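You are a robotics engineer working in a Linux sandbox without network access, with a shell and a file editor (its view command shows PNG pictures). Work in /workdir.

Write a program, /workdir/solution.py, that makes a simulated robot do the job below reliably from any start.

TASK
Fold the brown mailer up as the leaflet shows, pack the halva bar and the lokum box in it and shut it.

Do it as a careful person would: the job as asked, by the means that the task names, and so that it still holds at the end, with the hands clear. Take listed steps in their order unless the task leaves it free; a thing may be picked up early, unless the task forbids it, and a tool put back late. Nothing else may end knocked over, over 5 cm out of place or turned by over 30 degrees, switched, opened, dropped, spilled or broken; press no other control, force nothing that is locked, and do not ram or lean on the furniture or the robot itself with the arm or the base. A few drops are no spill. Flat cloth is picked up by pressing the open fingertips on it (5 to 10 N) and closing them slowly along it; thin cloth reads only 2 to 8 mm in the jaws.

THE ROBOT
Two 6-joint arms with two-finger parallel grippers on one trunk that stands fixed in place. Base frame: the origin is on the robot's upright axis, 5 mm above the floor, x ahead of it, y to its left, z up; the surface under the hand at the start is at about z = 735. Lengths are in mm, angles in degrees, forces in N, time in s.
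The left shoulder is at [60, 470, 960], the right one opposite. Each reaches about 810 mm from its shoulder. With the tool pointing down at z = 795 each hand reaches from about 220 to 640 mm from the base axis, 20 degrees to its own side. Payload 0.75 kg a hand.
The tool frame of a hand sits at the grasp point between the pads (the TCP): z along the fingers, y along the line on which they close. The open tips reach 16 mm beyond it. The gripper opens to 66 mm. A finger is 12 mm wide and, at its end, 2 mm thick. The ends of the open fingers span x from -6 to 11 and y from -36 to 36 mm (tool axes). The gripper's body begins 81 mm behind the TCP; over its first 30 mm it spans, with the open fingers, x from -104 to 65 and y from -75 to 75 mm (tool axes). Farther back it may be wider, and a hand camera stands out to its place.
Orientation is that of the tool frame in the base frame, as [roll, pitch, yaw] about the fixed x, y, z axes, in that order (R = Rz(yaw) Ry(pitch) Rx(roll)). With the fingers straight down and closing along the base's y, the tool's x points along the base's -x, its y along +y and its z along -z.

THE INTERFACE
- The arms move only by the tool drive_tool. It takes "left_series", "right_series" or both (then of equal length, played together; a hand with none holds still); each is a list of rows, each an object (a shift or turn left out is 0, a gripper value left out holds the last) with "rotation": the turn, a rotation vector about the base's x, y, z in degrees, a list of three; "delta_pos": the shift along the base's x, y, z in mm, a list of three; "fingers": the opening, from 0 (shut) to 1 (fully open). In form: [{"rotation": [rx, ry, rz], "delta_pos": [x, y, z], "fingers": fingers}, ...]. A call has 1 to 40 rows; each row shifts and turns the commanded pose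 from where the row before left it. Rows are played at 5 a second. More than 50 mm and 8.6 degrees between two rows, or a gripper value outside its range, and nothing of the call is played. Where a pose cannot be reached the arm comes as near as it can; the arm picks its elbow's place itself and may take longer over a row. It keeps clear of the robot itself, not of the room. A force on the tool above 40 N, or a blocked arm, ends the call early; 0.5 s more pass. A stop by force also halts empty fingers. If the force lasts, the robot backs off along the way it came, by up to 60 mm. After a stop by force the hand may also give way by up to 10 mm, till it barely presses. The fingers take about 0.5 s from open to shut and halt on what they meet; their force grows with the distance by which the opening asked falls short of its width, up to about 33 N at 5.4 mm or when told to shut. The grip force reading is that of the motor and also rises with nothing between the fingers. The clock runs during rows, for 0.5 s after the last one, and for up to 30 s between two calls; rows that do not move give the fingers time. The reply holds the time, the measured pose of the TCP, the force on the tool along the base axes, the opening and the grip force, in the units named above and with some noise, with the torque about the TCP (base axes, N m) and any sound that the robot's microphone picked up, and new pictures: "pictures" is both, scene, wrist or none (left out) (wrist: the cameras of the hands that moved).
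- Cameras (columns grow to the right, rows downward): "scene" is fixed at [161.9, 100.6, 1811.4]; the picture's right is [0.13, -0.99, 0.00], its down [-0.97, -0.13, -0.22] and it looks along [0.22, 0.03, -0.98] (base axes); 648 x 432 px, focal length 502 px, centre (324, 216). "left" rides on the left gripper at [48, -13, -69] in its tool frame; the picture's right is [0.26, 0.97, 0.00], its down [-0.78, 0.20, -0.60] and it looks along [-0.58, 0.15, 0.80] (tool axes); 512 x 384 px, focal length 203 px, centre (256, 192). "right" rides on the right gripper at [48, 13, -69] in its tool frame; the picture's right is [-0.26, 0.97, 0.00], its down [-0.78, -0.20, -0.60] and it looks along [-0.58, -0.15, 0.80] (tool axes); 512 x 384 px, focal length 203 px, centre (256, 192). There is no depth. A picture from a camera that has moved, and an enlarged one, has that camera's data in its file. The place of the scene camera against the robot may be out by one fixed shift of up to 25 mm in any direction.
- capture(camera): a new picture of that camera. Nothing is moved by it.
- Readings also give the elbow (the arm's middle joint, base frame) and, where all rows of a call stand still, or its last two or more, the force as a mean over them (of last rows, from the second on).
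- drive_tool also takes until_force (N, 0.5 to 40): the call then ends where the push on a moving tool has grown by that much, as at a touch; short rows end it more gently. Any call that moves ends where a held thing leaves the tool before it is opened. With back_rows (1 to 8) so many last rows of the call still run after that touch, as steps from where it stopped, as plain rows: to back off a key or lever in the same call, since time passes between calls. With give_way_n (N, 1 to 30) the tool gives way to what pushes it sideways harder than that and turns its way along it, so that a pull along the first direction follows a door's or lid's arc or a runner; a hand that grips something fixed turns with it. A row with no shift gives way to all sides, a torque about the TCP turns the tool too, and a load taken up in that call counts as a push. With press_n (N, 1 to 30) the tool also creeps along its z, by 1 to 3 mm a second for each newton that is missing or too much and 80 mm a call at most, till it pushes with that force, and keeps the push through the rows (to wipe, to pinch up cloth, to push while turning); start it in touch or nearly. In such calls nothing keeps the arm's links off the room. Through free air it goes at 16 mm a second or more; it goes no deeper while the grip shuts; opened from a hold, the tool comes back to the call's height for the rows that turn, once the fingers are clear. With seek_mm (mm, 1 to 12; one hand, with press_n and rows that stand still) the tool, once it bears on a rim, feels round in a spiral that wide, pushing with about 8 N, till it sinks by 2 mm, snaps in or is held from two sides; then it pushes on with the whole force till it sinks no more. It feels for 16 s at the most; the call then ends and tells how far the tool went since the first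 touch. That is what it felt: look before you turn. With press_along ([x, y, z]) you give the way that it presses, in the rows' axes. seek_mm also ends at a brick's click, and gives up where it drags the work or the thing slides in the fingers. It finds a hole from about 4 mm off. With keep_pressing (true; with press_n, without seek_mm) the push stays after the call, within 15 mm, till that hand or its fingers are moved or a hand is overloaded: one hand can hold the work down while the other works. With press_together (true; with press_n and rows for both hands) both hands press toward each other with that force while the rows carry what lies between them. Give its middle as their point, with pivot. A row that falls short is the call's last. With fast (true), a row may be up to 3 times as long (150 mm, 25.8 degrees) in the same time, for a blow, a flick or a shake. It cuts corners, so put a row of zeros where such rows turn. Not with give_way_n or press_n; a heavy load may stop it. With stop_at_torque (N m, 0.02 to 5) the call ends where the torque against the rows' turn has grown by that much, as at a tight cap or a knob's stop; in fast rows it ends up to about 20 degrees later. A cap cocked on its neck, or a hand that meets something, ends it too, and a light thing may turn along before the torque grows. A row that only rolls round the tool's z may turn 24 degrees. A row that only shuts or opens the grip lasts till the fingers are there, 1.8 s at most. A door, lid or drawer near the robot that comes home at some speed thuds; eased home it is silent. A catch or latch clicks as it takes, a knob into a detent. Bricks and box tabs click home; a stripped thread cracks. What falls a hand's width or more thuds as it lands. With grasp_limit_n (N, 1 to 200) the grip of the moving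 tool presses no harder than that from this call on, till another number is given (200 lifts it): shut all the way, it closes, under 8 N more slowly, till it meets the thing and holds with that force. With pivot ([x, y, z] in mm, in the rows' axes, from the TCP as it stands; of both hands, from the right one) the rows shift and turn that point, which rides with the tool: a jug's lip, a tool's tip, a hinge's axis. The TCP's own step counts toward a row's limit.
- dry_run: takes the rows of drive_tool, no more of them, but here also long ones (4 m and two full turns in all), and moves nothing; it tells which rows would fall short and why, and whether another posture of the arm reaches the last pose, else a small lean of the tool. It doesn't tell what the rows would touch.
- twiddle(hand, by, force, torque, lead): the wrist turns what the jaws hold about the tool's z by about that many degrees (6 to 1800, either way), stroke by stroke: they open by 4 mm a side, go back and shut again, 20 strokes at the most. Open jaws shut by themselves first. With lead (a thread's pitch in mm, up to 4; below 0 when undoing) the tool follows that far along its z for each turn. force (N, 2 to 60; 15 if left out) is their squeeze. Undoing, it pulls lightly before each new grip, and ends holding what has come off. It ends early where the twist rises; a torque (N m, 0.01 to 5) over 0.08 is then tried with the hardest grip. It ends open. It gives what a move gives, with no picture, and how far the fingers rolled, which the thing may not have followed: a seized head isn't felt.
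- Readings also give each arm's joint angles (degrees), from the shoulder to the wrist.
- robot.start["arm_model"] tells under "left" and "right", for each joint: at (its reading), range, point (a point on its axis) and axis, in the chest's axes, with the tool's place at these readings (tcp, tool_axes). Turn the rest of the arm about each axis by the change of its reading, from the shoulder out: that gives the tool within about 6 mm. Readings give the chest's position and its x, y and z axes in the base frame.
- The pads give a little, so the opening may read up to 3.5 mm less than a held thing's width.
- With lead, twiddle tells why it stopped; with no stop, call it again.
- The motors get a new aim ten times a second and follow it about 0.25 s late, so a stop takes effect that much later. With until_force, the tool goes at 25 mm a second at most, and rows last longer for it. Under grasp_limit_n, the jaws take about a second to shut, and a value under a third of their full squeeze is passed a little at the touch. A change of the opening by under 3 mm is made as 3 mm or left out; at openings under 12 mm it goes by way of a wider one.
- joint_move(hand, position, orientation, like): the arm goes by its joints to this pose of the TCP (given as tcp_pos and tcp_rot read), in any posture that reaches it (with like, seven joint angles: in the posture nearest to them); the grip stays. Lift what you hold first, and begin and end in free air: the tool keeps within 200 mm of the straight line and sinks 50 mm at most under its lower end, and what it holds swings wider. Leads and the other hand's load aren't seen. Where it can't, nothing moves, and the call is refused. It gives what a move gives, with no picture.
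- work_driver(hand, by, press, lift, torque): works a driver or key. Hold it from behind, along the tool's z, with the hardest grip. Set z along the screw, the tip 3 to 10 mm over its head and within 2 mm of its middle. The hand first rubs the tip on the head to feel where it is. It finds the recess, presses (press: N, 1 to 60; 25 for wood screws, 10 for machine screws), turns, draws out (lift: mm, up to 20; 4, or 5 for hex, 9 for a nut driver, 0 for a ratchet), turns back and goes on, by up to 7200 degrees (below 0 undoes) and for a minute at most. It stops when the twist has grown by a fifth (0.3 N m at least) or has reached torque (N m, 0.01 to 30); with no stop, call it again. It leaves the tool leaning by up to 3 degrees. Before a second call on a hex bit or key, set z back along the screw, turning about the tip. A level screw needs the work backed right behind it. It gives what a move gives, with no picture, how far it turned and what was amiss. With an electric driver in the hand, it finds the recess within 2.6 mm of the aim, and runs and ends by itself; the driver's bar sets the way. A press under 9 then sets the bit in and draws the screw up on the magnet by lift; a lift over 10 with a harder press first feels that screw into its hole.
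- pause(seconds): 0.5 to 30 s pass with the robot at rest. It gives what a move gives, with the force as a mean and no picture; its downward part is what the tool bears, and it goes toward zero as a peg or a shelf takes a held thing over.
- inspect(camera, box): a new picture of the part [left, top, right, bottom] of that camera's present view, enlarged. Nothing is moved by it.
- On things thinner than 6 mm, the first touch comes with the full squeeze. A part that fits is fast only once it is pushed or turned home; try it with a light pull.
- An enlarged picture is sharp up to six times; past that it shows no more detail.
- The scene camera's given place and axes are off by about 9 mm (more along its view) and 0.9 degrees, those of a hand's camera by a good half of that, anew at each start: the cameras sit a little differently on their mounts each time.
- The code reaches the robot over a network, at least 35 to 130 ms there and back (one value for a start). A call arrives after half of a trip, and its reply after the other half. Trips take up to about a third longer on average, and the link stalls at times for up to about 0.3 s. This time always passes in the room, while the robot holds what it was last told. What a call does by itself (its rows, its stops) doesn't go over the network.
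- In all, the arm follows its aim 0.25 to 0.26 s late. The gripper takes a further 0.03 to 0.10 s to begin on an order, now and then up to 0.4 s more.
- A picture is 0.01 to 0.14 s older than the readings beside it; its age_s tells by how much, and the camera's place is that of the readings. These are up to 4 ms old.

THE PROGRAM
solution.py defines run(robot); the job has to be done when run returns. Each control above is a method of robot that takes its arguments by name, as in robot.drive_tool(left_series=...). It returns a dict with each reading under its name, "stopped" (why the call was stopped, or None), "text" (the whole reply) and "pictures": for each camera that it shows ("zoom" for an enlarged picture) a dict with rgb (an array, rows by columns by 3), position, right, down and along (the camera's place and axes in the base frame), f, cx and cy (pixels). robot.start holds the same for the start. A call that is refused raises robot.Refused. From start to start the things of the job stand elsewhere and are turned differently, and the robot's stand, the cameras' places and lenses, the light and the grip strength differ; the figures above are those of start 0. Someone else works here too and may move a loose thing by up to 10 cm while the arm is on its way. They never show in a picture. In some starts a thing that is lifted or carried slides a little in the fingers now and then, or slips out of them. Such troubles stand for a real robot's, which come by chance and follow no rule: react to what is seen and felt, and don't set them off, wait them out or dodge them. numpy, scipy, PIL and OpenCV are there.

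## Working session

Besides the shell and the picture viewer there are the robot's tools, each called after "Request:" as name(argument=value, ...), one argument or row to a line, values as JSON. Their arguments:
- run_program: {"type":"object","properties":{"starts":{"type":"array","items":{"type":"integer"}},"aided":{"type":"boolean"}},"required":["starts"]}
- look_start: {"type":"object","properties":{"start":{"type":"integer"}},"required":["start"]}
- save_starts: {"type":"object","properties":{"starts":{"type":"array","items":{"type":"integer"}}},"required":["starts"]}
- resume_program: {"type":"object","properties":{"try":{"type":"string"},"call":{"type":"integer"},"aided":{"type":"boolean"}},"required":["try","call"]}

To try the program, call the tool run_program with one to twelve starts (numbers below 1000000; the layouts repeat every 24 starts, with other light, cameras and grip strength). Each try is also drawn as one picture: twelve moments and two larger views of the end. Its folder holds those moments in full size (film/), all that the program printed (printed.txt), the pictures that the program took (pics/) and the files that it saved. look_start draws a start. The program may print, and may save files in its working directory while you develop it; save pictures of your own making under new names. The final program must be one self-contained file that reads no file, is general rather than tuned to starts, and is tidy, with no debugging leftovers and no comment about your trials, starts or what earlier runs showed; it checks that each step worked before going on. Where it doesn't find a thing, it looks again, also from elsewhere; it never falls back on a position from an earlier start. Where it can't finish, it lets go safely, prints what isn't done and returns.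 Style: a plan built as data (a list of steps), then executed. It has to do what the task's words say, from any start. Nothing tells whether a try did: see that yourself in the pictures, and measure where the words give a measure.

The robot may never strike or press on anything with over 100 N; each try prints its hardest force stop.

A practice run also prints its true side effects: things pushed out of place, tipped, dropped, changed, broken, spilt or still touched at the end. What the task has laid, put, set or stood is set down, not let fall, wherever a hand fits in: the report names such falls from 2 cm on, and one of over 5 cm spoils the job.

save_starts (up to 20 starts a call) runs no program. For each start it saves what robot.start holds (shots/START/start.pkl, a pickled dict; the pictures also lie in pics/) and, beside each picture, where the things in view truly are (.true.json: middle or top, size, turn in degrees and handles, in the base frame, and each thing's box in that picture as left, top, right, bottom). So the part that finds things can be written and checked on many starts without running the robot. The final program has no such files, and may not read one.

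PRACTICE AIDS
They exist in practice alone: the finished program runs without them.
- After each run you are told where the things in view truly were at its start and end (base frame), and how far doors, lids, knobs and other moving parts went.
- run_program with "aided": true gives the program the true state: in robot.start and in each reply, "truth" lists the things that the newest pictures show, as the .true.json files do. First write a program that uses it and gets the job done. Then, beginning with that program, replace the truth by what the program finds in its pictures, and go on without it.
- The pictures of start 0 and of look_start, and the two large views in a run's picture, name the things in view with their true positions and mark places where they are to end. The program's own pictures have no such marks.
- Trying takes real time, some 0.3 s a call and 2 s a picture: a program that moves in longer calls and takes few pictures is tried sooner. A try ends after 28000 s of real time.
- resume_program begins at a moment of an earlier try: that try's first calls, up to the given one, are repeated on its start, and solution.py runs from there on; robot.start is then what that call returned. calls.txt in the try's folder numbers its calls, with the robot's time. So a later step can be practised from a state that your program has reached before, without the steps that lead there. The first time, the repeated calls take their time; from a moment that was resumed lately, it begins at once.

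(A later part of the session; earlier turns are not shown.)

View /workdir/view/a.png

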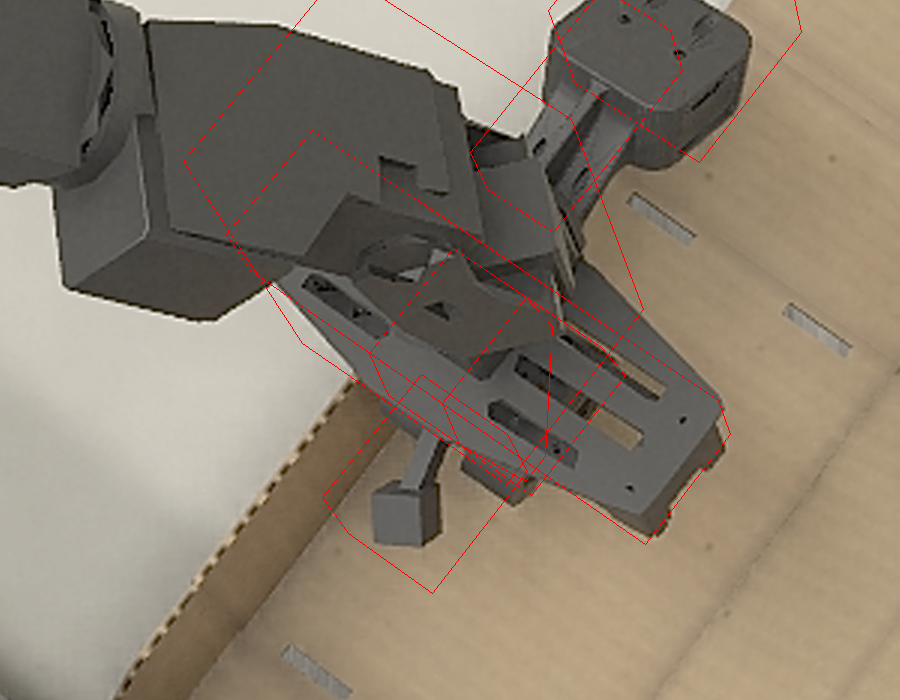

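```bash
cd /workdir && ls && wc -l src/* exp/* tools/*
```

```text
exp
pics
runs
shots
solution.py
src
start0
tools
view
  184 src/arms.py
   99 src/job.py
   94 src/kin.py
  106 src/model.py
   12 src/plan.py
  282 src/see.py
   83 exp/dev.py
   51 exp/e1.py
   16 exp/e2.py
   22 exp/e3.py
   67 exp/hooks.py
   48 exp/kin_old.py
   51 exp/x.py
   28 exp/x_front.py
   21 exp/x_pinch.py
   16 tools/an1.py
   24 tools/an2.py
   32 tools/an3.py
   14 tools/build.py
   58 tools/cal1.py
   24 tools/cal2.py
   13 tools/cal3.py
   42 tools/cal4.py
   12 tools/col.py
   14 tools/common.py
   21 tools/fric.py
   45 tools/geo.py
    5 tools/last.sh
   15 tools/mont.py
   17 tools/rect.py
   21 tools/sag.py
    8 tools/sag2.py
   19 tools/sag3.py
    8 tools/sag4.py
   20 tools/stiff.py
   27 tools/stiff2.py
   24 tools/stiff3.py
   16 tools/stiff4.py
   13 tools/top.py
 1672 total
```

```bash
cd /workdir && cat src/kin.py src/model.py src/arms.py
```

```text
"""Fold the brown mailer as the leaflet shows, pack the halva bar and the lokum box in it and shut it."""

import cv2
import numpy as np
from scipy.ndimage import map_coordinates
from scipy.optimize import least_squares
from scipy.spatial.transform import Rotation

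# ---------------------------------------------------------------- geometry and kinematics

SIDE = {'left': -1.0, 'right': 1.0}
OTHER = {'left': 'right', 'right': 'left'}
UP = np.array([0.0, 0.0, 1.0])
UPPER_ARM, FOREARM, HAND = np.array([60.0, 0.0, 300.0]), 300.0, 200.0
TIP = np.array([3.0, 0.0, 16.0])
OPEN = 66.0
STIFFNESS = 1000 * np.array([82.0, 250.0, 240.0, 45.0, 80.0, 20.0])  # N mm per radian


def ry(a):
    c, s = np.cos(a), np.sin(a)
    return np.array([[c, 0, s], [0, 1, 0], [-s, 0, c]])


def rz(a):
    c, s = np.cos(a), np.sin(a)
    return np.array([[c, -s, 0], [s, c, 0], [0, 0, 1]])


def turn(vector):
    return cv2.Rodrigues(np.asarray(vector, float))[0]


def heading(degrees):
    return np.array([np.cos(np.radians(degrees)), np.sin(np.radians(degrees)), 0.0])


def azimuth(vector):
    return np.degrees(np.arctan2(vector[1], vector[0]))


def wrap(degrees, about=0.0, period=360.0):
    return (degrees - about + period / 2) % period - period / 2 + about


def shoulder(side):
    return np.array([60.0, -470.0 * SIDE[side], 960.0])


def forward(side, q):
    """TCP and tool axes at the six joint angles q (radians)."""
    s = SIDE[side]
    upper = rz(s * q[0]) @ ry(q[1])
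    fore = upper @ ry(q[2])
    R = fore @ rz(s * q[3]) @ ry(q[4]) @ rz(s * q[5])
    return shoulder(side) + upper @ UPPER_ARM + fore[:, 2] * FOREARM + R[:, 2] * HAND, R


def inverse(side, tcp, R, like):
    """Joint angles for a tool pose, in the wrist posture nearest to `like`."""
    s, upper, crook = SIDE[side], np.linalg.norm(UPPER_ARM), np.arctan2(UPPER_ARM[0], UPPER_ARM[2])
    w = tcp - R[:, 2] * HAND - shoulder(side)
    swing = np.arctan2(w[1], w[0])
    bend = np.arccos(np.clip((w @ w - upper ** 2 - FOREARM ** 2) / (2 * upper * FOREARM), -1, 1))
    lean = (np.arctan2(np.hypot(w[0], w[1]), w[2])
            - np.arctan2(FOREARM * np.sin(bend), upper + FOREARM * np.cos(bend)))
    M = (rz(swing) @ ry(lean + bend)).T @ R
    a, b, c = np.arctan2(M[1, 2], M[0, 2]), np.arccos(np.clip(M[2, 2], -1, 1)), np.arctan2(M[2, 1], -M[2, 0])
    q = np.array([s * swing, lean - crook, bend + crook, s * a, b, s * c])
    flipped = np.r_[q[:3], q[3] - np.pi * np.sign(q[3]), -b, q[5] - np.pi * np.sign(q[5])]
    return min(q, flipped, key=lambda angles: np.abs(angles - like).sum())


def joint_loads(side, q, point, force):
    """The joint torques (N mm) with which the hand exerts this force at this point."""
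    s = SIDE[side]
    upper = rz(s * q[0]) @ ry(q[1])
    fore = upper @ ry(q[2])
    hand = fore @ rz(s * q[3]) @ ry(q[4])
    elbow = shoulder(side) + upper @ UPPER_ARM
    axes = np.array([s * UP, upper[:, 1], upper[:, 1], s * fore[:, 2], hand[:, 1], s * hand[:, 2]])
    pivots = np.array([shoulder(side)] * 2 + [elbow] + [elbow + fore[:, 2] * FOREARM] * 3)
    return (axes * np.cross(point - pivots, force)).sum(1)


def sag(q):
    """How far the arm's own weight takes the joints past their commands."""
    return np.radians([0.0, 0.6 + 0.9 * np.sin(q[1]), 0.45, 0.0, 0.0, 0.0])


def stretch(side, pose):
    """How far the wrist is from the shoulder; the arm is straight at 606."""
    tcp, R = tool_frame(pose)
    return np.linalg.norm(tcp - R[:, 2] * HAND - shoulder(side))

# ---------------------------------------------------------------- the mailer
# Mailer frame: origin in the middle of the floor panel, x to the right, y toward the lid, z up.

CARD = 3.0


def mailer_panels():
    """Name -> (parent, point on the hinge, direction away from the parent, outline), all lying flat."""
    def both(half):
        return half + [(-x, y) for x, y in reversed(half)]

    corner = [(60 + 22 * np.cos(a), 267.5 + 22 * np.sin(a)) for a in np.radians([0, 22.5, 45, 67.5, 90])]
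    panels = {
        'floor': (None, (0, 0), (0, 1), both([(98.2, -59), (98.2, 59)])),
        'front': ('floor', (0, -59), (0, -1), both([(11, -120), (95, -120), (95, -59)])
                  + [(-8, -112), (0, -109), (8, -112)]),
        'back': ('floor', (0, 59), (0, 1), both([(95, 59), (95, 120)])),
        'lid': ('back', (0, 120), (0, 1), both([(87, 120), (87, 234.5)])),
        'flap': ('lid', (0, 234.5), (0, 1), both([(82, 234.5)] + corner)),
    }
    ear = [(95, 62.3), (146, 62.3), (149.5, 66), (149.5, 102), (126, 116.3), (95, 118.3)]
    wing = [(87, 122.5), (95, 124), (107, 129.5), (119, 141), (130, 155), (139, 171), (139, 209.5), (87, 228)]
    for side, s in SIDE.items():
        for name, parent, hinge, outline in (
                ('front ear', 'front', 95, [(x, -y) for x, y in reversed(ear)]),
                ('back ear', 'back', 95, ear),
                ('wing', 'lid', 87, wing),
                ('outer', 'floor', 98.2, [(98.2, -60.4), (159.2, -60.4), (159.2, 60.4), (98.2, 60.4)]),
                ('top', side + ' outer', 159.2, [(159.2, -60.4), (166.2, -56), (166.2, 56), (159.2, 60.4)]),
                ('inner', side + ' top', 166.2, [(166.2, -56), (224, -53), (224, 53), (166.2, 56)])):
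            panels[f'{side} {name}'] = (parent, (s * hinge, 0), (s, 0), [(s * x, y) for x, y in outline][::int(s)])
    return panels


PANELS = mailer_panels()


def panel_frames(angles):
    """Name -> (R, t), which take a panel's flat points to where they are at these fold angles."""
    frames = {}
    for name, (parent, point, away, _) in PANELS.items():
        R, t = frames.get(parent, (np.eye(3), np.zeros(3)))
        point = np.array([*point, 0.0])
        fold = turn(np.radians(angles.get(name, 0.0)) * np.array([away[1], -away[0], 0.0]))
        frames[name] = R @ fold, t + R @ (point - fold @ point)
    return frames


class Mailer:
    """Where the mailer lies (x, y, z of its floor's middle, azimuth of its x axis) and how far it is folded."""

    def __init__(self, place, angles=None):
        self.place = np.array(place, float)
        self.angles = dict(angles or {})

    def __getitem__(self, name):
        return self.angles.get(name, 0.0)

    def to_base(self, points):
        return np.asarray(points, float) @ rz(np.radians(self.place[3])).T + self.place[:3]

    def from_base(self, points):
        return (np.asarray(points, float) - self.place[:3]) @ rz(np.radians(self.place[3]))

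    def frames(self):
        """Rotations and shifts of all panels, from lying flat to the base frame."""
        R, t = map(np.array, zip(*panel_frames(self.angles).values()))
        return rz(np.radians(self.place[3])) @ R, self.to_base(t)

    def pose(self, point, lean=0.0, toward=0.0, camera=-90.0, gap=0.0, finger=0.0, force=(0, 0, 0)):
        """A hand pose that is given in the mailer's frame."""
        yaw = self.place[3]
        return hand_pose(self.to_base(point), lean, toward + yaw, camera + yaw, gap, finger,
                         rz(np.radians(yaw)) @ force)


class Section:
    """The upright plane across a level hinge, with coordinates (outward from the hinge, up).

    `camera` (+1 or -1) puts the hand's camera to the left or right of the outward direction.
    """

    def __init__(self, mailer, name, camera, along=0.0):
        _, point, away, _ = PANELS[name]
        self.mailer, self.camera = mailer, camera
        self.axes = np.array([[*away, 0.0], UP])
        self.origin = np.array([*point, 0.0]) + along * np.abs(np.cross(*self.axes))

    def pose(self, point, lean=0.0, gap=0.0, finger=0.0, force=(0, 0)):
        """The hand leans outward by `lean`; finger +1 is the outer one."""
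        outward = azimuth(self.axes[0])
        return self.mailer.pose(self.origin + point @ self.axes, lean, outward, outward + 90 * self.camera,
                                gap, finger * self.camera, force @ self.axes)

    def of(self, point):
        return (self.mailer.from_base(point) - self.origin) @ self.axes.T


def polar(radius, degrees):
    return radius * heading(degrees)[:2]


def crease(length, degrees):
    """The moment (N mm) that it takes to fold a fresh crease of this length that far."""
    return 0.036 * length * (0.35 * degrees + 0.65 * np.clip(degrees, -18, 18))


# ---------------------------------------------------------------- the arms

class Trouble(Exception):
    """A step did not go as planned."""


def hand_pose(point, lean=0.0, toward=0.0, camera=180.0, gap=0.0, finger=0.0, force=(0, 0, 0)):
    """A fingertip at `point`, the hand leaning from upright toward an azimuth, its camera on another.

    `finger` picks the tip that is meant: +1 or -1 along the tool's y, 0 for the middle between the two.
    `force` is what that tip is to exert; the soft joints are commanded that much farther.
    """
    return np.r_[point, lean * heading(toward)[:2], camera, gap, finger, force]


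def shifted(pose, by=(0, 0, 0), gap=None, force=(0, 0, 0)):
    return np.r_[pose[:3] + by, pose[3:6], pose[6] if gap is None else gap, pose[7], force]


def leaning(lean):
    return turn(np.radians([-lean[1], lean[0], 0.0]))


def tool_frame(pose):
    R = leaning(pose[3:5]) @ rz(np.radians(pose[5])) @ np.diag([1.0, -1.0, -1.0])
    return pose[:3] - R @ (TIP + [0, pose[7] * pose[6] / 2, 0]), R


def shift_and_turn(before, after):
    return after[0] - before[0], np.degrees(Rotation.from_matrix(after[1] @ before[1].T).as_rotvec())


def within_roll(side, pose):
    """The same pose with its camera azimuth counted inside the wrist's range."""
    pose = pose.copy()
    pose[5] = wrap(pose[5], azimuth(pose[:3] - shoulder(side)) + 180)
    return pose


def between(starts, paths, step):
    """Evenly spaced poses along the hands' paths, which pass their corners together, and the first leg's rows."""
    poses, counts = {side: [within_roll(side, starts[side])] for side in paths}, []
    for k in range(max(map(len, paths.values()))):
        goals = {side: within_roll(side, path[min(k, len(path) - 1)]) for side, path in paths.items()}
        legs = [goals[side] - poses[side][-1] for side in paths]
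        counts.append(1 + int(max(max(np.linalg.norm(leg[:3]) / step, np.linalg.norm(leg[3:6]) / 6.5,
                                      abs(leg[6]) / 23, np.linalg.norm(leg[8:]) / 4) for leg in legs)))
        for side in paths:
            poses[side] += list(np.linspace(poses[side][-1], goals[side], counts[-1] + 1)[1:])
    for row in poses.values():
        if step > 12:
            row[-1:-1] = [row[-2] + k * (row[-1] - row[-2]) for k in (0.5, 0.78, 0.93)]
    return poses, counts[0]


class Arms:
    """Moves the hands to true poses; the joints' zero errors are allowed for once they are known."""

    def __init__(self, robot):
        self.robot = robot
        self.reading = robot.start
        self.zero = {side: np.zeros(6) for side in SIDE}
        self.aim = {side: self.where(side) for side in SIDE}
        self.command = {side: self.joints(side) for side in SIDE}
        self.lag = {side: np.zeros(6) for side in SIDE}
        self.sense = {side: np.zeros(6) for side in SIDE}
        self.clamped = {}

    def joints(self, side, reading=None):
        return np.radians(np.delete((reading or self.reading)[side + '_joint angles'], 2))

    def read(self, side, reading=None):
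        reading = reading or self.reading
        return (np.array(reading[side + '_tcp_pos']),
                Rotation.from_euler('xyz', reading[side + '_tcp_rot'], degrees=True).as_matrix())

    def tool(self, side, reading=None):
        """The true TCP and tool axes."""
        q, (tcp, R) = self.joints(side, reading), self.read(side, reading)
        (p0, R0), (p1, R1) = forward(side, q), forward(side, q + self.zero[side])
        return tcp + p1 - p0, R1 @ R0.T @ R

    def where(self, side, finger=0.0):
        tcp, R = self.tool(side)
        gap = self.reading[side + '_width']
        lean = np.degrees(np.arccos(np.clip(-R[2, 2], -1, 1))) * heading(azimuth(-R[:, 2]))[:2]
        tip = tcp + R @ (TIP + [0, finger * gap / 2, 0])
        return within_roll(side, np.r_[tip, lean, azimuth(leaning(lean).T @ R[:, 0]), gap, finger, 0, 0, 0])

    def tip(self, side):
        return self.where(side, self.aim[side][7])[:3]

    def force(self, side):
        return np.array(self.reading[side + '_ft_force'])

    def commands(self, side, poses):
        """The joint commands that bring the hand to these poses, against their forces and the joints' friction."""
        q, found = inverse(side, *tool_frame(poses[0]), like=self.joints(side)), []
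        for pose in poses:
            before, q = q, inverse(side, *tool_frame(pose), like=q)
            self.sense[side] = np.clip(self.sense[side] + np.degrees(q - before) / 0.25, -1, 1)
            found.append(q - self.zero[side] - sag(q) + self.lag[side] * self.sense[side]
                         + joint_loads(side, q, pose[:3], pose[8:]) / STIFFNESS)
        return np.array(found)

    def measure_lag(self):
        """Rock all joints to and fro to learn how far friction keeps each behind its command."""
        swing, reached = np.radians(2.5), {side: [] for side in SIDE}
        for way in (-1, 1, -1, 1):
            rows = {}
            for side in SIDE:
                goal = self.command[side] + way * swing
                shift, rotation = shift_and_turn(forward(side, self.command[side]), forward(side, goal))
                rows[side] = [(shift / 5, rotation / 5, 1)] * 5
                self.command[side], self.sense[side] = goal, np.full(6, way)
            self.play(rows)
            for side in SIDE:
                reached[side].append(self.joints(side))
        for side in SIDE:
            self.lag[side] = np.clip(0.48 * (swing - np.abs(np.diff(reached[side], axis=0)).mean(0)), 0, 0.02)

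    def move(self, paths, step=35.0, start='free', **options):
        """Lead the hands through their poses.

        'free' starts from where an unloaded hand is. 'onward' goes on from the last command, whatever the hand
        bears. 'firm' starts from where the hand is and keeps up the push that it has there.
        """
        paths = {side: np.atleast_2d(path) for side, path in paths.items()}
        starts = {side: self.aim[side] if start == 'onward'
                  else shifted(self.where(side, path[0][7]), gap=self.aim[side][6]) for side, path in paths.items()}
        poses, first_leg = between(starts, paths, step)
        rows = {}
        for side in paths:
            commands = self.commands(side, poses[side])
            if start != 'free':
                fading = np.clip(1 - np.arange(len(commands)) / first_leg, 0, 1)[:, None]
                commands += (self.command[side] - commands[0]) * (1 if start == 'firm' else fading)
            frames = [forward(side, q) for q in commands]
            rows[side] = [(*shift_and_turn(before, after), self.clamped.get(side, pose[6]) / OPEN)
                          for before, after, pose in zip(frames, frames[1:], poses[side][1:])]
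            self.aim[side], self.command[side] = poses[side][-1], commands[-1]
        self.play(rows, **options)

    def play(self, rows, **options):
        series = {side: [] for side in rows}
        for together in zip(*rows.values()):
            parts = 1 + int(max(max(np.linalg.norm(row[0]) / 49, np.linalg.norm(row[1]) / 8.5) for row in together))
            for side, (shift, rotation, fingers) in zip(rows, together):
                series[side] += parts * [{'delta_pos': (shift / parts).tolist(),
                                          'rotation': (rotation / parts).tolist(),
                                          'fingers': float(np.clip(fingers, 0, 1))}]
        for first in range(0, max(map(len, series.values())), 40):
            self.reading = self.robot.drive_tool(
                **{side + '_series': series[side][first:first + 40] for side in rows}, **options)
            if self.reading['stopped']:
                raise Trouble(self.reading['stopped'])

    def settle(self, paths, within=2.5, **options):
        """Move through free air, stopping just short of the end to take out what the joints have left over."""
        ends, early = {}, {}
        for side, (*path, end) in paths.items():
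            back = within_roll(side, path[-1]) - within_roll(side, end)
            ends[side], early[side] = end, [*path, end + back * min(1, 14 / np.linalg.norm(back[:3]))]
        self.move(early, **options)
        for _ in range(3):
            self.move(ends, step=6)
            ends = {side: end for side, end in ends.items() if np.linalg.norm(self.tip(side) - end[:3]) > within}
            if not ends:
                break

    def clamp(self, side, force, opening=0.0):
        """Close the jaws toward an opening with this force and keep them so; tells the gap that is left."""
        self.clamped[side] = opening
        self.play({side: [(np.zeros(3), np.zeros(3), opening / OPEN)] * 3}, grasp_limit_n=force)
        return self.reading[side + '_width']

    def release(self, side, gap):
        self.clamped.pop(side, None)
        self.play({side: [(np.zeros(3), np.zeros(3), gap / OPEN)] * 2})
        tcp, R = tool_frame(self.aim[side])
        self.aim[side] = np.r_[tcp + R @ (TIP + [0, self.aim[side][7] * gap / 2, 0]), self.aim[side][3:6], gap,
                               self.aim[side][7:]]
```

```bash
cd /workdir && cat src/see.py
```

```text
# ---------------------------------------------------------------- pictures
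# Colours are (log red/green, log green/blue), counted from the colour of the table.

CARD_COLOUR = np.array([0.16, 0.24])
SWEETS = {'halva bar': ((110, 45, 18), (-0.31, 0.49)), 'lokum box': ((100, 48, 19), (0.45, -0.16))}


class View:
    """A picture with its camera: `axes` holds the picture's right, down and along as columns."""

    def __init__(self, name, picture, reading):
        self.name, self.reading = name, reading
        self.rgb = np.asarray(picture['rgb'])
        self.focal, self.centre = picture['f'], np.array([picture['cx'], picture['cy']]) - 0.5
        self.position = np.array(picture['position'], float)
        self.axes = np.column_stack([picture['right'], picture['down'], picture['along']])
        self.size = np.array(self.rgb.shape[1::-1])
        log = np.log(cv2.GaussianBlur(self.rgb.astype(np.float32), (0, 0), 0.7) + 2)
        self.colour, self.light = log[..., :2] - log[..., 1:], np.exp(log[..., 1])

    def balance(self, white):
        self.colour = self.colour - white[:2].astype(np.float32)
        self.light = self.light / np.float32(white[2])

    def project(self, points):
        d = (points - self.position) @ self.axes
        return self.focal * d[..., :2] / np.maximum(d[..., 2:], 1.0) + self.centre

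    def onto(self, pixels, height):
        """The points at this height that lie behind these pixels."""
        rays = np.c_[(pixels - self.centre) / self.focal, np.ones(len(pixels))] @ self.axes.T
        return self.position + rays * (height - self.position[2]) / rays[:, 2:]

    def shows(self, pixels, margin=2):
        return ((pixels >= margin) & (pixels < self.size - 1 - margin)).all(-1)

    def brown(self):
        """About 1 on card and 0 on the table."""
        return np.clip((self.colour / CARD_COLOUR).min(-1), -0.2, 1.1).astype(np.float32)


def sample(image, pixels):
    return map_coordinates(image, [pixels[..., 1], pixels[..., 0]], order=1)


def table_white(views, height):
    """Colour and brightness of the table, which is the brightest large thing in front of the robot."""
    grid = np.stack(np.meshgrid(np.arange(240, 570, 5), np.arange(-480, 480, 5), [height]), -1).reshape(-1, 3)
    seen = []
    for view in views:
        pixels = view.project(grid)
        columns, rows = pixels[view.shows(pixels)].astype(int).T
        seen.append(np.c_[view.colour[rows, columns], view.light[rows, columns]])
    seen = np.concatenate(seen)
    seen = seen[seen[:, 2] < 245]
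    return np.median(seen[seen[:, 2] >= np.percentile(seen[:, 2], 75)], axis=0)


def find_steps(image, pixels, normals, reach, usable=None):
    """Along each normal, the place where the image falls most within `reach` pixels, and that fall."""
    along = np.arange(-reach - 4, reach + 4.1, 0.5)
    line = pixels[:, None] + along[None, :, None] * normals[:, None]
    kernel = np.linspace(4, -4, 17) * np.exp(-np.linspace(4, -4, 17) ** 2 / 6)
    fall = np.lib.stride_tricks.sliding_window_view(sample(image, line), 17, 1) @ kernel / kernel[:8].sum()
    if usable is not None:
        fine = sample(usable, line) > 0.9
        fall *= fine[:, :-16] & fine[:, 14:-2] & fine[:, 16:]
    k, best = np.arange(len(pixels)), fall[:, 1:-1].argmax(1) + 1
    before, top, after = fall[k, best - 1], fall[k, best], fall[k, best + 1]
    shift = along[best + 8] + 0.25 * np.clip((after - before) / np.maximum(2 * top - before - after, 1e-6), -1, 1)
    return pixels + shift[:, None] * normals, top * (top >= np.maximum(before, after))


def picture_normals(view, points, tangents, outward):
    """Pixels of edge points, and the edges' unit normals in the picture on the side of `outward`."""
    pixels = view.project(points)
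    normals = (view.project(points + 0.1 * tangents) - pixels)[:, ::-1] * [1, -1]
    normals /= np.linalg.norm(normals, axis=1, keepdims=True) + 1e-9
    return pixels, normals * np.sign(((view.project(points + 0.1 * outward) - pixels) * normals).sum(1))[:, None]


def blank_outline():
    """Points on the outline of the flat blank, with their outward normals."""
    outlines = [np.array(panel[3], np.float32) for panel in PANELS.values()]
    found = []
    for outline in outlines:
        for a, b in zip(outline, np.roll(outline, -1, 0)):
            length = np.linalg.norm(b - a)
            normal, count = np.array([b[1] - a[1], a[0] - b[0]]) / length, max(1, int(length / 4))
            for point in a + (b - a) * (np.arange(count)[:, None] + 0.5) / count:
                if all(cv2.pointPolygonTest(other, (point + d * normal).tolist(), False) < 0
                       for other in outlines for d in (1, 6)):
                    found.append([*point, 0, *normal, 0])
    found = np.array(found)
    tabs = (np.abs(found[:, 0]) > 223) & (np.abs(np.abs(found[:, 1]) - 31) < 13)
    return found[~tabs, :3], found[~tabs, 3:]


def finger_outline():
    """Points, tangents and outward directions on the outline that the open fingers show to their camera."""
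    found = []
    for s in (-1, 1):
        for corner, tangent, outward, lengths in (
                ((8.48, s * 34.52, 15.64), (0.21, s * 0.42, -1), (1, 0, 0), np.arange(3, 36, 3)),
                ((-1.46, s * 33, 15.64), (-0.33, s * 0.09, -1), (-1, 0, 0), np.arange(3, 36, 3)),
                ((3.5, s * 33, 15.64), (1, 0, 0), (0, 0, 1), (-2.5, -1, 0, 1, 2.5))):
            found += [np.r_[np.add(corner, np.multiply(tangent, d)), tangent, outward] for d in lengths]
    return np.hsplit(np.array(found), 3)


BLANK, FINGERS = blank_outline(), finger_outline()


def find_blank(view, height):
    """The flat blank's rough place in a picture from above, and the share of its shape that matches."""
    cell, low = 4.0, np.array([-160.0, -660.0])
    grid = np.stack(np.meshgrid(low[0] + cell * np.arange(270), low[1] + cell * np.arange(330), [height],
                                indexing='ij'), -1)[:, :, 0]
    evidence = sample(np.clip(2 * view.brown() - 1, -1, 1) * (view.light > 0.33), view.project(grid))
    best = (-np.inf, None)
    for yaw in range(-180, 180, 3):
        shape = np.zeros((161, 161), np.uint8)
        for *_, outline in PANELS.values():
            corners = np.array(outline) @ rz(np.radians(yaw))[:2, :2].T / cell + 80
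            cv2.fillPoly(shape, [np.round(corners[:, ::-1] * 16).astype(np.int32)], 1, shift=4)
        shape = 2 * shape.astype(np.float32) - cv2.dilate(shape, np.ones((11, 11), np.uint8))
        _, score, _, at = cv2.minMaxLoc(cv2.matchTemplate(evidence, shape / np.abs(shape).sum(), cv2.TM_CCORR))
        if score > best[0]:
            best = score, Mailer([*(low + cell * (np.array(at[::-1]) + 80)), height, yaw])
    return best[::-1]


def blank_edges(view, mailer, reach):
    """Points of the flat blank's outline, where the picture shows them, and the outline's normals there."""
    points, outward = BLANK
    R = rz(np.radians(mailer.place[3]))
    facing = ((mailer.from_base(view.position) - points) * outward).sum(1) > 0
    points = points + np.where(facing, -CARD / 2, CARD / 2)[:, None] * UP
    pixels, normals = picture_normals(view, mailer.to_base(points), np.cross(UP, outward) @ R.T, outward @ R.T)
    found, fall = find_steps(view.brown(), pixels, normals, reach, (view.light > 0.28).astype(np.float32))
    return points[fall > 0.45], found[fall > 0.45], normals[fall > 0.45]


def find_sweet(view, name, table):
    """(x, y, azimuth of the long side) of a sweet that lies at this height, or None if it isn't seen whole."""
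    size, colour = map(np.array, SWEETS[name])
    share = view.colour @ colour / (colour @ colour)
    stray = np.abs(view.colour @ [colour[1], -colour[0]]) / (colour @ colour)
    mask = ((share > 0.45) & (stray < 0.55 * share) & (view.light > 0.13)).astype(np.uint8)
    mask = cv2.morphologyEx(mask, cv2.MORPH_CLOSE, np.ones((5, 5), np.uint8))
    corners = np.array([(x, y, z) for x in (-0.5, 0.5) for y in (-0.5, 0.5) for z in (0, 1)]) * size
    for contour in sorted(cv2.findContours(mask, cv2.RETR_EXTERNAL, cv2.CHAIN_APPROX_NONE)[0],
                          key=cv2.contourArea, reverse=True)[:6]:
        if cv2.contourArea(contour) < 60:
            break
        hull = cv2.convexHull(contour)[:, 0].astype(float)
        (x, y), (a, b), yaw = cv2.minAreaRect(view.onto(hull, table + size[2])[:, :2].astype(np.float32))
        if not (150 < x < 750 and abs(y) < 750 and 0.5 < a * b / size[0] / size[1] < 2.5):
            continue
        ways = np.array([heading(angle)[:2] for angle in range(0, 360, 10)]).T
        scale = (np.array([x, y, table]) - view.position) @ view.axes[:, 2] / view.focal

        def misfit(place):
            drawn = view.project(corners @ rz(np.radians(place[2])).T + [place[0], place[1], table])
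            return ((drawn @ ways).max(0) - (hull @ ways).max(0) - 0.5) * scale

        fit = least_squares(misfit, [x, y, yaw + (90 if b > a else 0)], loss='soft_l1')
        if np.sqrt(np.mean(fit.fun ** 2)) < 2.5 + scale:
            return fit.x
    return None


class Eyes:
    """Takes pictures and knows, once calibrated, where the cameras truly are."""

    def __init__(self, robot, arms):
        self.robot, self.arms = robot, arms
        scene = View('scene', robot.capture(camera='scene')['pictures']['scene'], None)
        self.scene, self.given = scene, (scene.position, scene.axes)
        self.error = {name: np.zeros(6) for name in ('scene', *SIDE)}
        self.white = {}

    def mount(self, side):
        """A hand camera's place and axes in the tool frame."""
        s, error = SIDE[side], self.error[side]
        axes = Rotation.from_euler('xyz', [-36.7, 0, 90 + 14.8 * s], degrees=True).as_matrix()
        return np.array([48, 12.6 * s, -68.5]) + error[:3], turn(np.radians(error[3:])) @ axes

    def locate(self, view):
        if view.name == 'scene':
            error = self.error['scene']
            view.position, view.axes = self.given[0] + error[:3], turn(np.radians(error[3:])) @ self.given[1]
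        else:
            (tcp, R), (position, axes) = self.arms.tool(view.name, view.reading), self.mount(view.name)
            view.position, view.axes = tcp + R @ position, R @ axes
        return view

    def take(self, name, about=None, radius=300.0):
        """A new picture; for the scene camera, `about` a point enlarges the part around it."""
        if about is None:
            picture = self.robot.capture(camera=name)['pictures'][name]
        else:
            whole = self.locate(self.scene)
            half = min(whole.focal * radius / np.linalg.norm(about - whole.position) / whole.size[1], 0.5) * whole.size
            middle = np.clip(whole.project(about), half, whole.size - half)
            box = np.r_[middle - half, middle + half].astype(int).tolist()
            picture = self.robot.inspect(camera=name, box=box)['pictures']['zoom']
        view = self.locate(View(name, picture, self.arms.reading))
        if name in self.white:
            view.balance(self.white[name])
        return view

    def find_fingers(self, side, views):
        """Place a hand camera against its own open fingers, which stay dark in all its pictures."""
        dark = -np.log(np.percentile([view.light for view in views], 75, axis=0))
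        view = views[0]

        def drawn(error):
            self.error[side] = error
            view.position, view.axes = self.mount(side)
            return picture_normals(view, *FINGERS)

        def contrast(error):
            pixels, normals = drawn(error)
            return np.sum((sample(dark, pixels - 6 * normals) - sample(dark, pixels + 6 * normals))
                          * view.shows(pixels, 7))

        span = np.arange(-15, 16, 3.0)
        error = max((np.array([x, y, z, 0, 0, 0]) for x in span for y in span for z in span), key=contrast)
        for reach in (8, 4, 3):
            pixels, normals = drawn(error)
            found, fall = find_steps(-np.exp(-dark), pixels, normals, reach)
            use = (fall > 0.15) & view.shows(pixels, reach + 4)
            error = least_squares(lambda e: np.r_[((drawn(e)[0] - found) * normals).sum(1)[use], e[3:] / 0.5],
                                  error, loss='soft_l1').x
        drawn(error)
        return FINGERS[0][use], found[use], normals[use]

    def calibrate(self, views, mailer):
        """Fit the joints' zeros, the cameras' places and the flat blank's place to pictures of the blank."""
        fingers = {side: self.find_fingers(side, [view for view in views if view.name == side]) for side in SIDE}
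        lens = next(view for view in views if view.name != 'scene')
        edges = [self.match_blank(self.locate(view), mailer) for view in views]
        spread = np.r_[[2, 0.6, 0.6, 4, 2, 3] * 2, [8, 8, 8, 0.4, 0.4, 0.4] * 2, [15, 15, 15, 0.8, 0.8, 0.8]]

        def misfit(x):
            self.arms.zero = dict(zip(SIDE, np.radians(x[:12]).reshape(2, 6)))
            self.error = dict(zip((*SIDE, 'scene'), x[12:30].reshape(3, 6)))
            mailer.place = x[30:]
            parts = [x[:30] / spread]
            for side, (points, found, normals) in fingers.items():
                lens.position, lens.axes = self.mount(side)
                parts.append(((lens.project(points) - found) * normals).sum(1) * 2)
            for view, (points, found, normals) in zip(views, edges):
                parts.append(((self.locate(view).project(mailer.to_base(points)) - found) * normals).sum(1) / 3)
            return parts

        x = np.r_[np.degrees(np.r_[self.arms.zero['left'], self.arms.zero['right']]),
                  self.error['left'], self.error['right'], self.error['scene'], mailer.place]
        for reach, softness in ((10, 3.0), (5, 1.0), (4, 1.0)):
            x = least_squares(lambda x: np.concatenate(misfit(x)), x, loss='cauchy', f_scale=softness,
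                              x_scale=np.r_[spread, 10, 10, 10, 1], max_nfev=25).x
            left = [3 * np.median(np.abs(part)) if len(part) > 30 else np.inf for part in misfit(x)[3:]]
            edges = [blank_edges(self.locate(view), mailer, reach) for view in views]
        return np.array(left)

    @staticmethod
    def match_blank(view, mailer):
        """The blank's edges in a picture whose camera is only roughly known."""
        position, axes, x = view.position, view.axes, np.zeros(6)
        for reach in (40, 30, 20, 12, 6):
            points, found, normals = blank_edges(view, mailer, reach)

            def misfit(x):
                view.position, view.axes = position + 30 * x[:3], turn(0.1 * x[3:]) @ axes
                return np.r_[((view.project(mailer.to_base(points)) - found) * normals).sum(1), x * reach / 2]

            x = least_squares(misfit, x, loss='cauchy', f_scale=reach / 5, max_nfev=15).x
            misfit(x)
        return blank_edges(view, mailer, 4)
```

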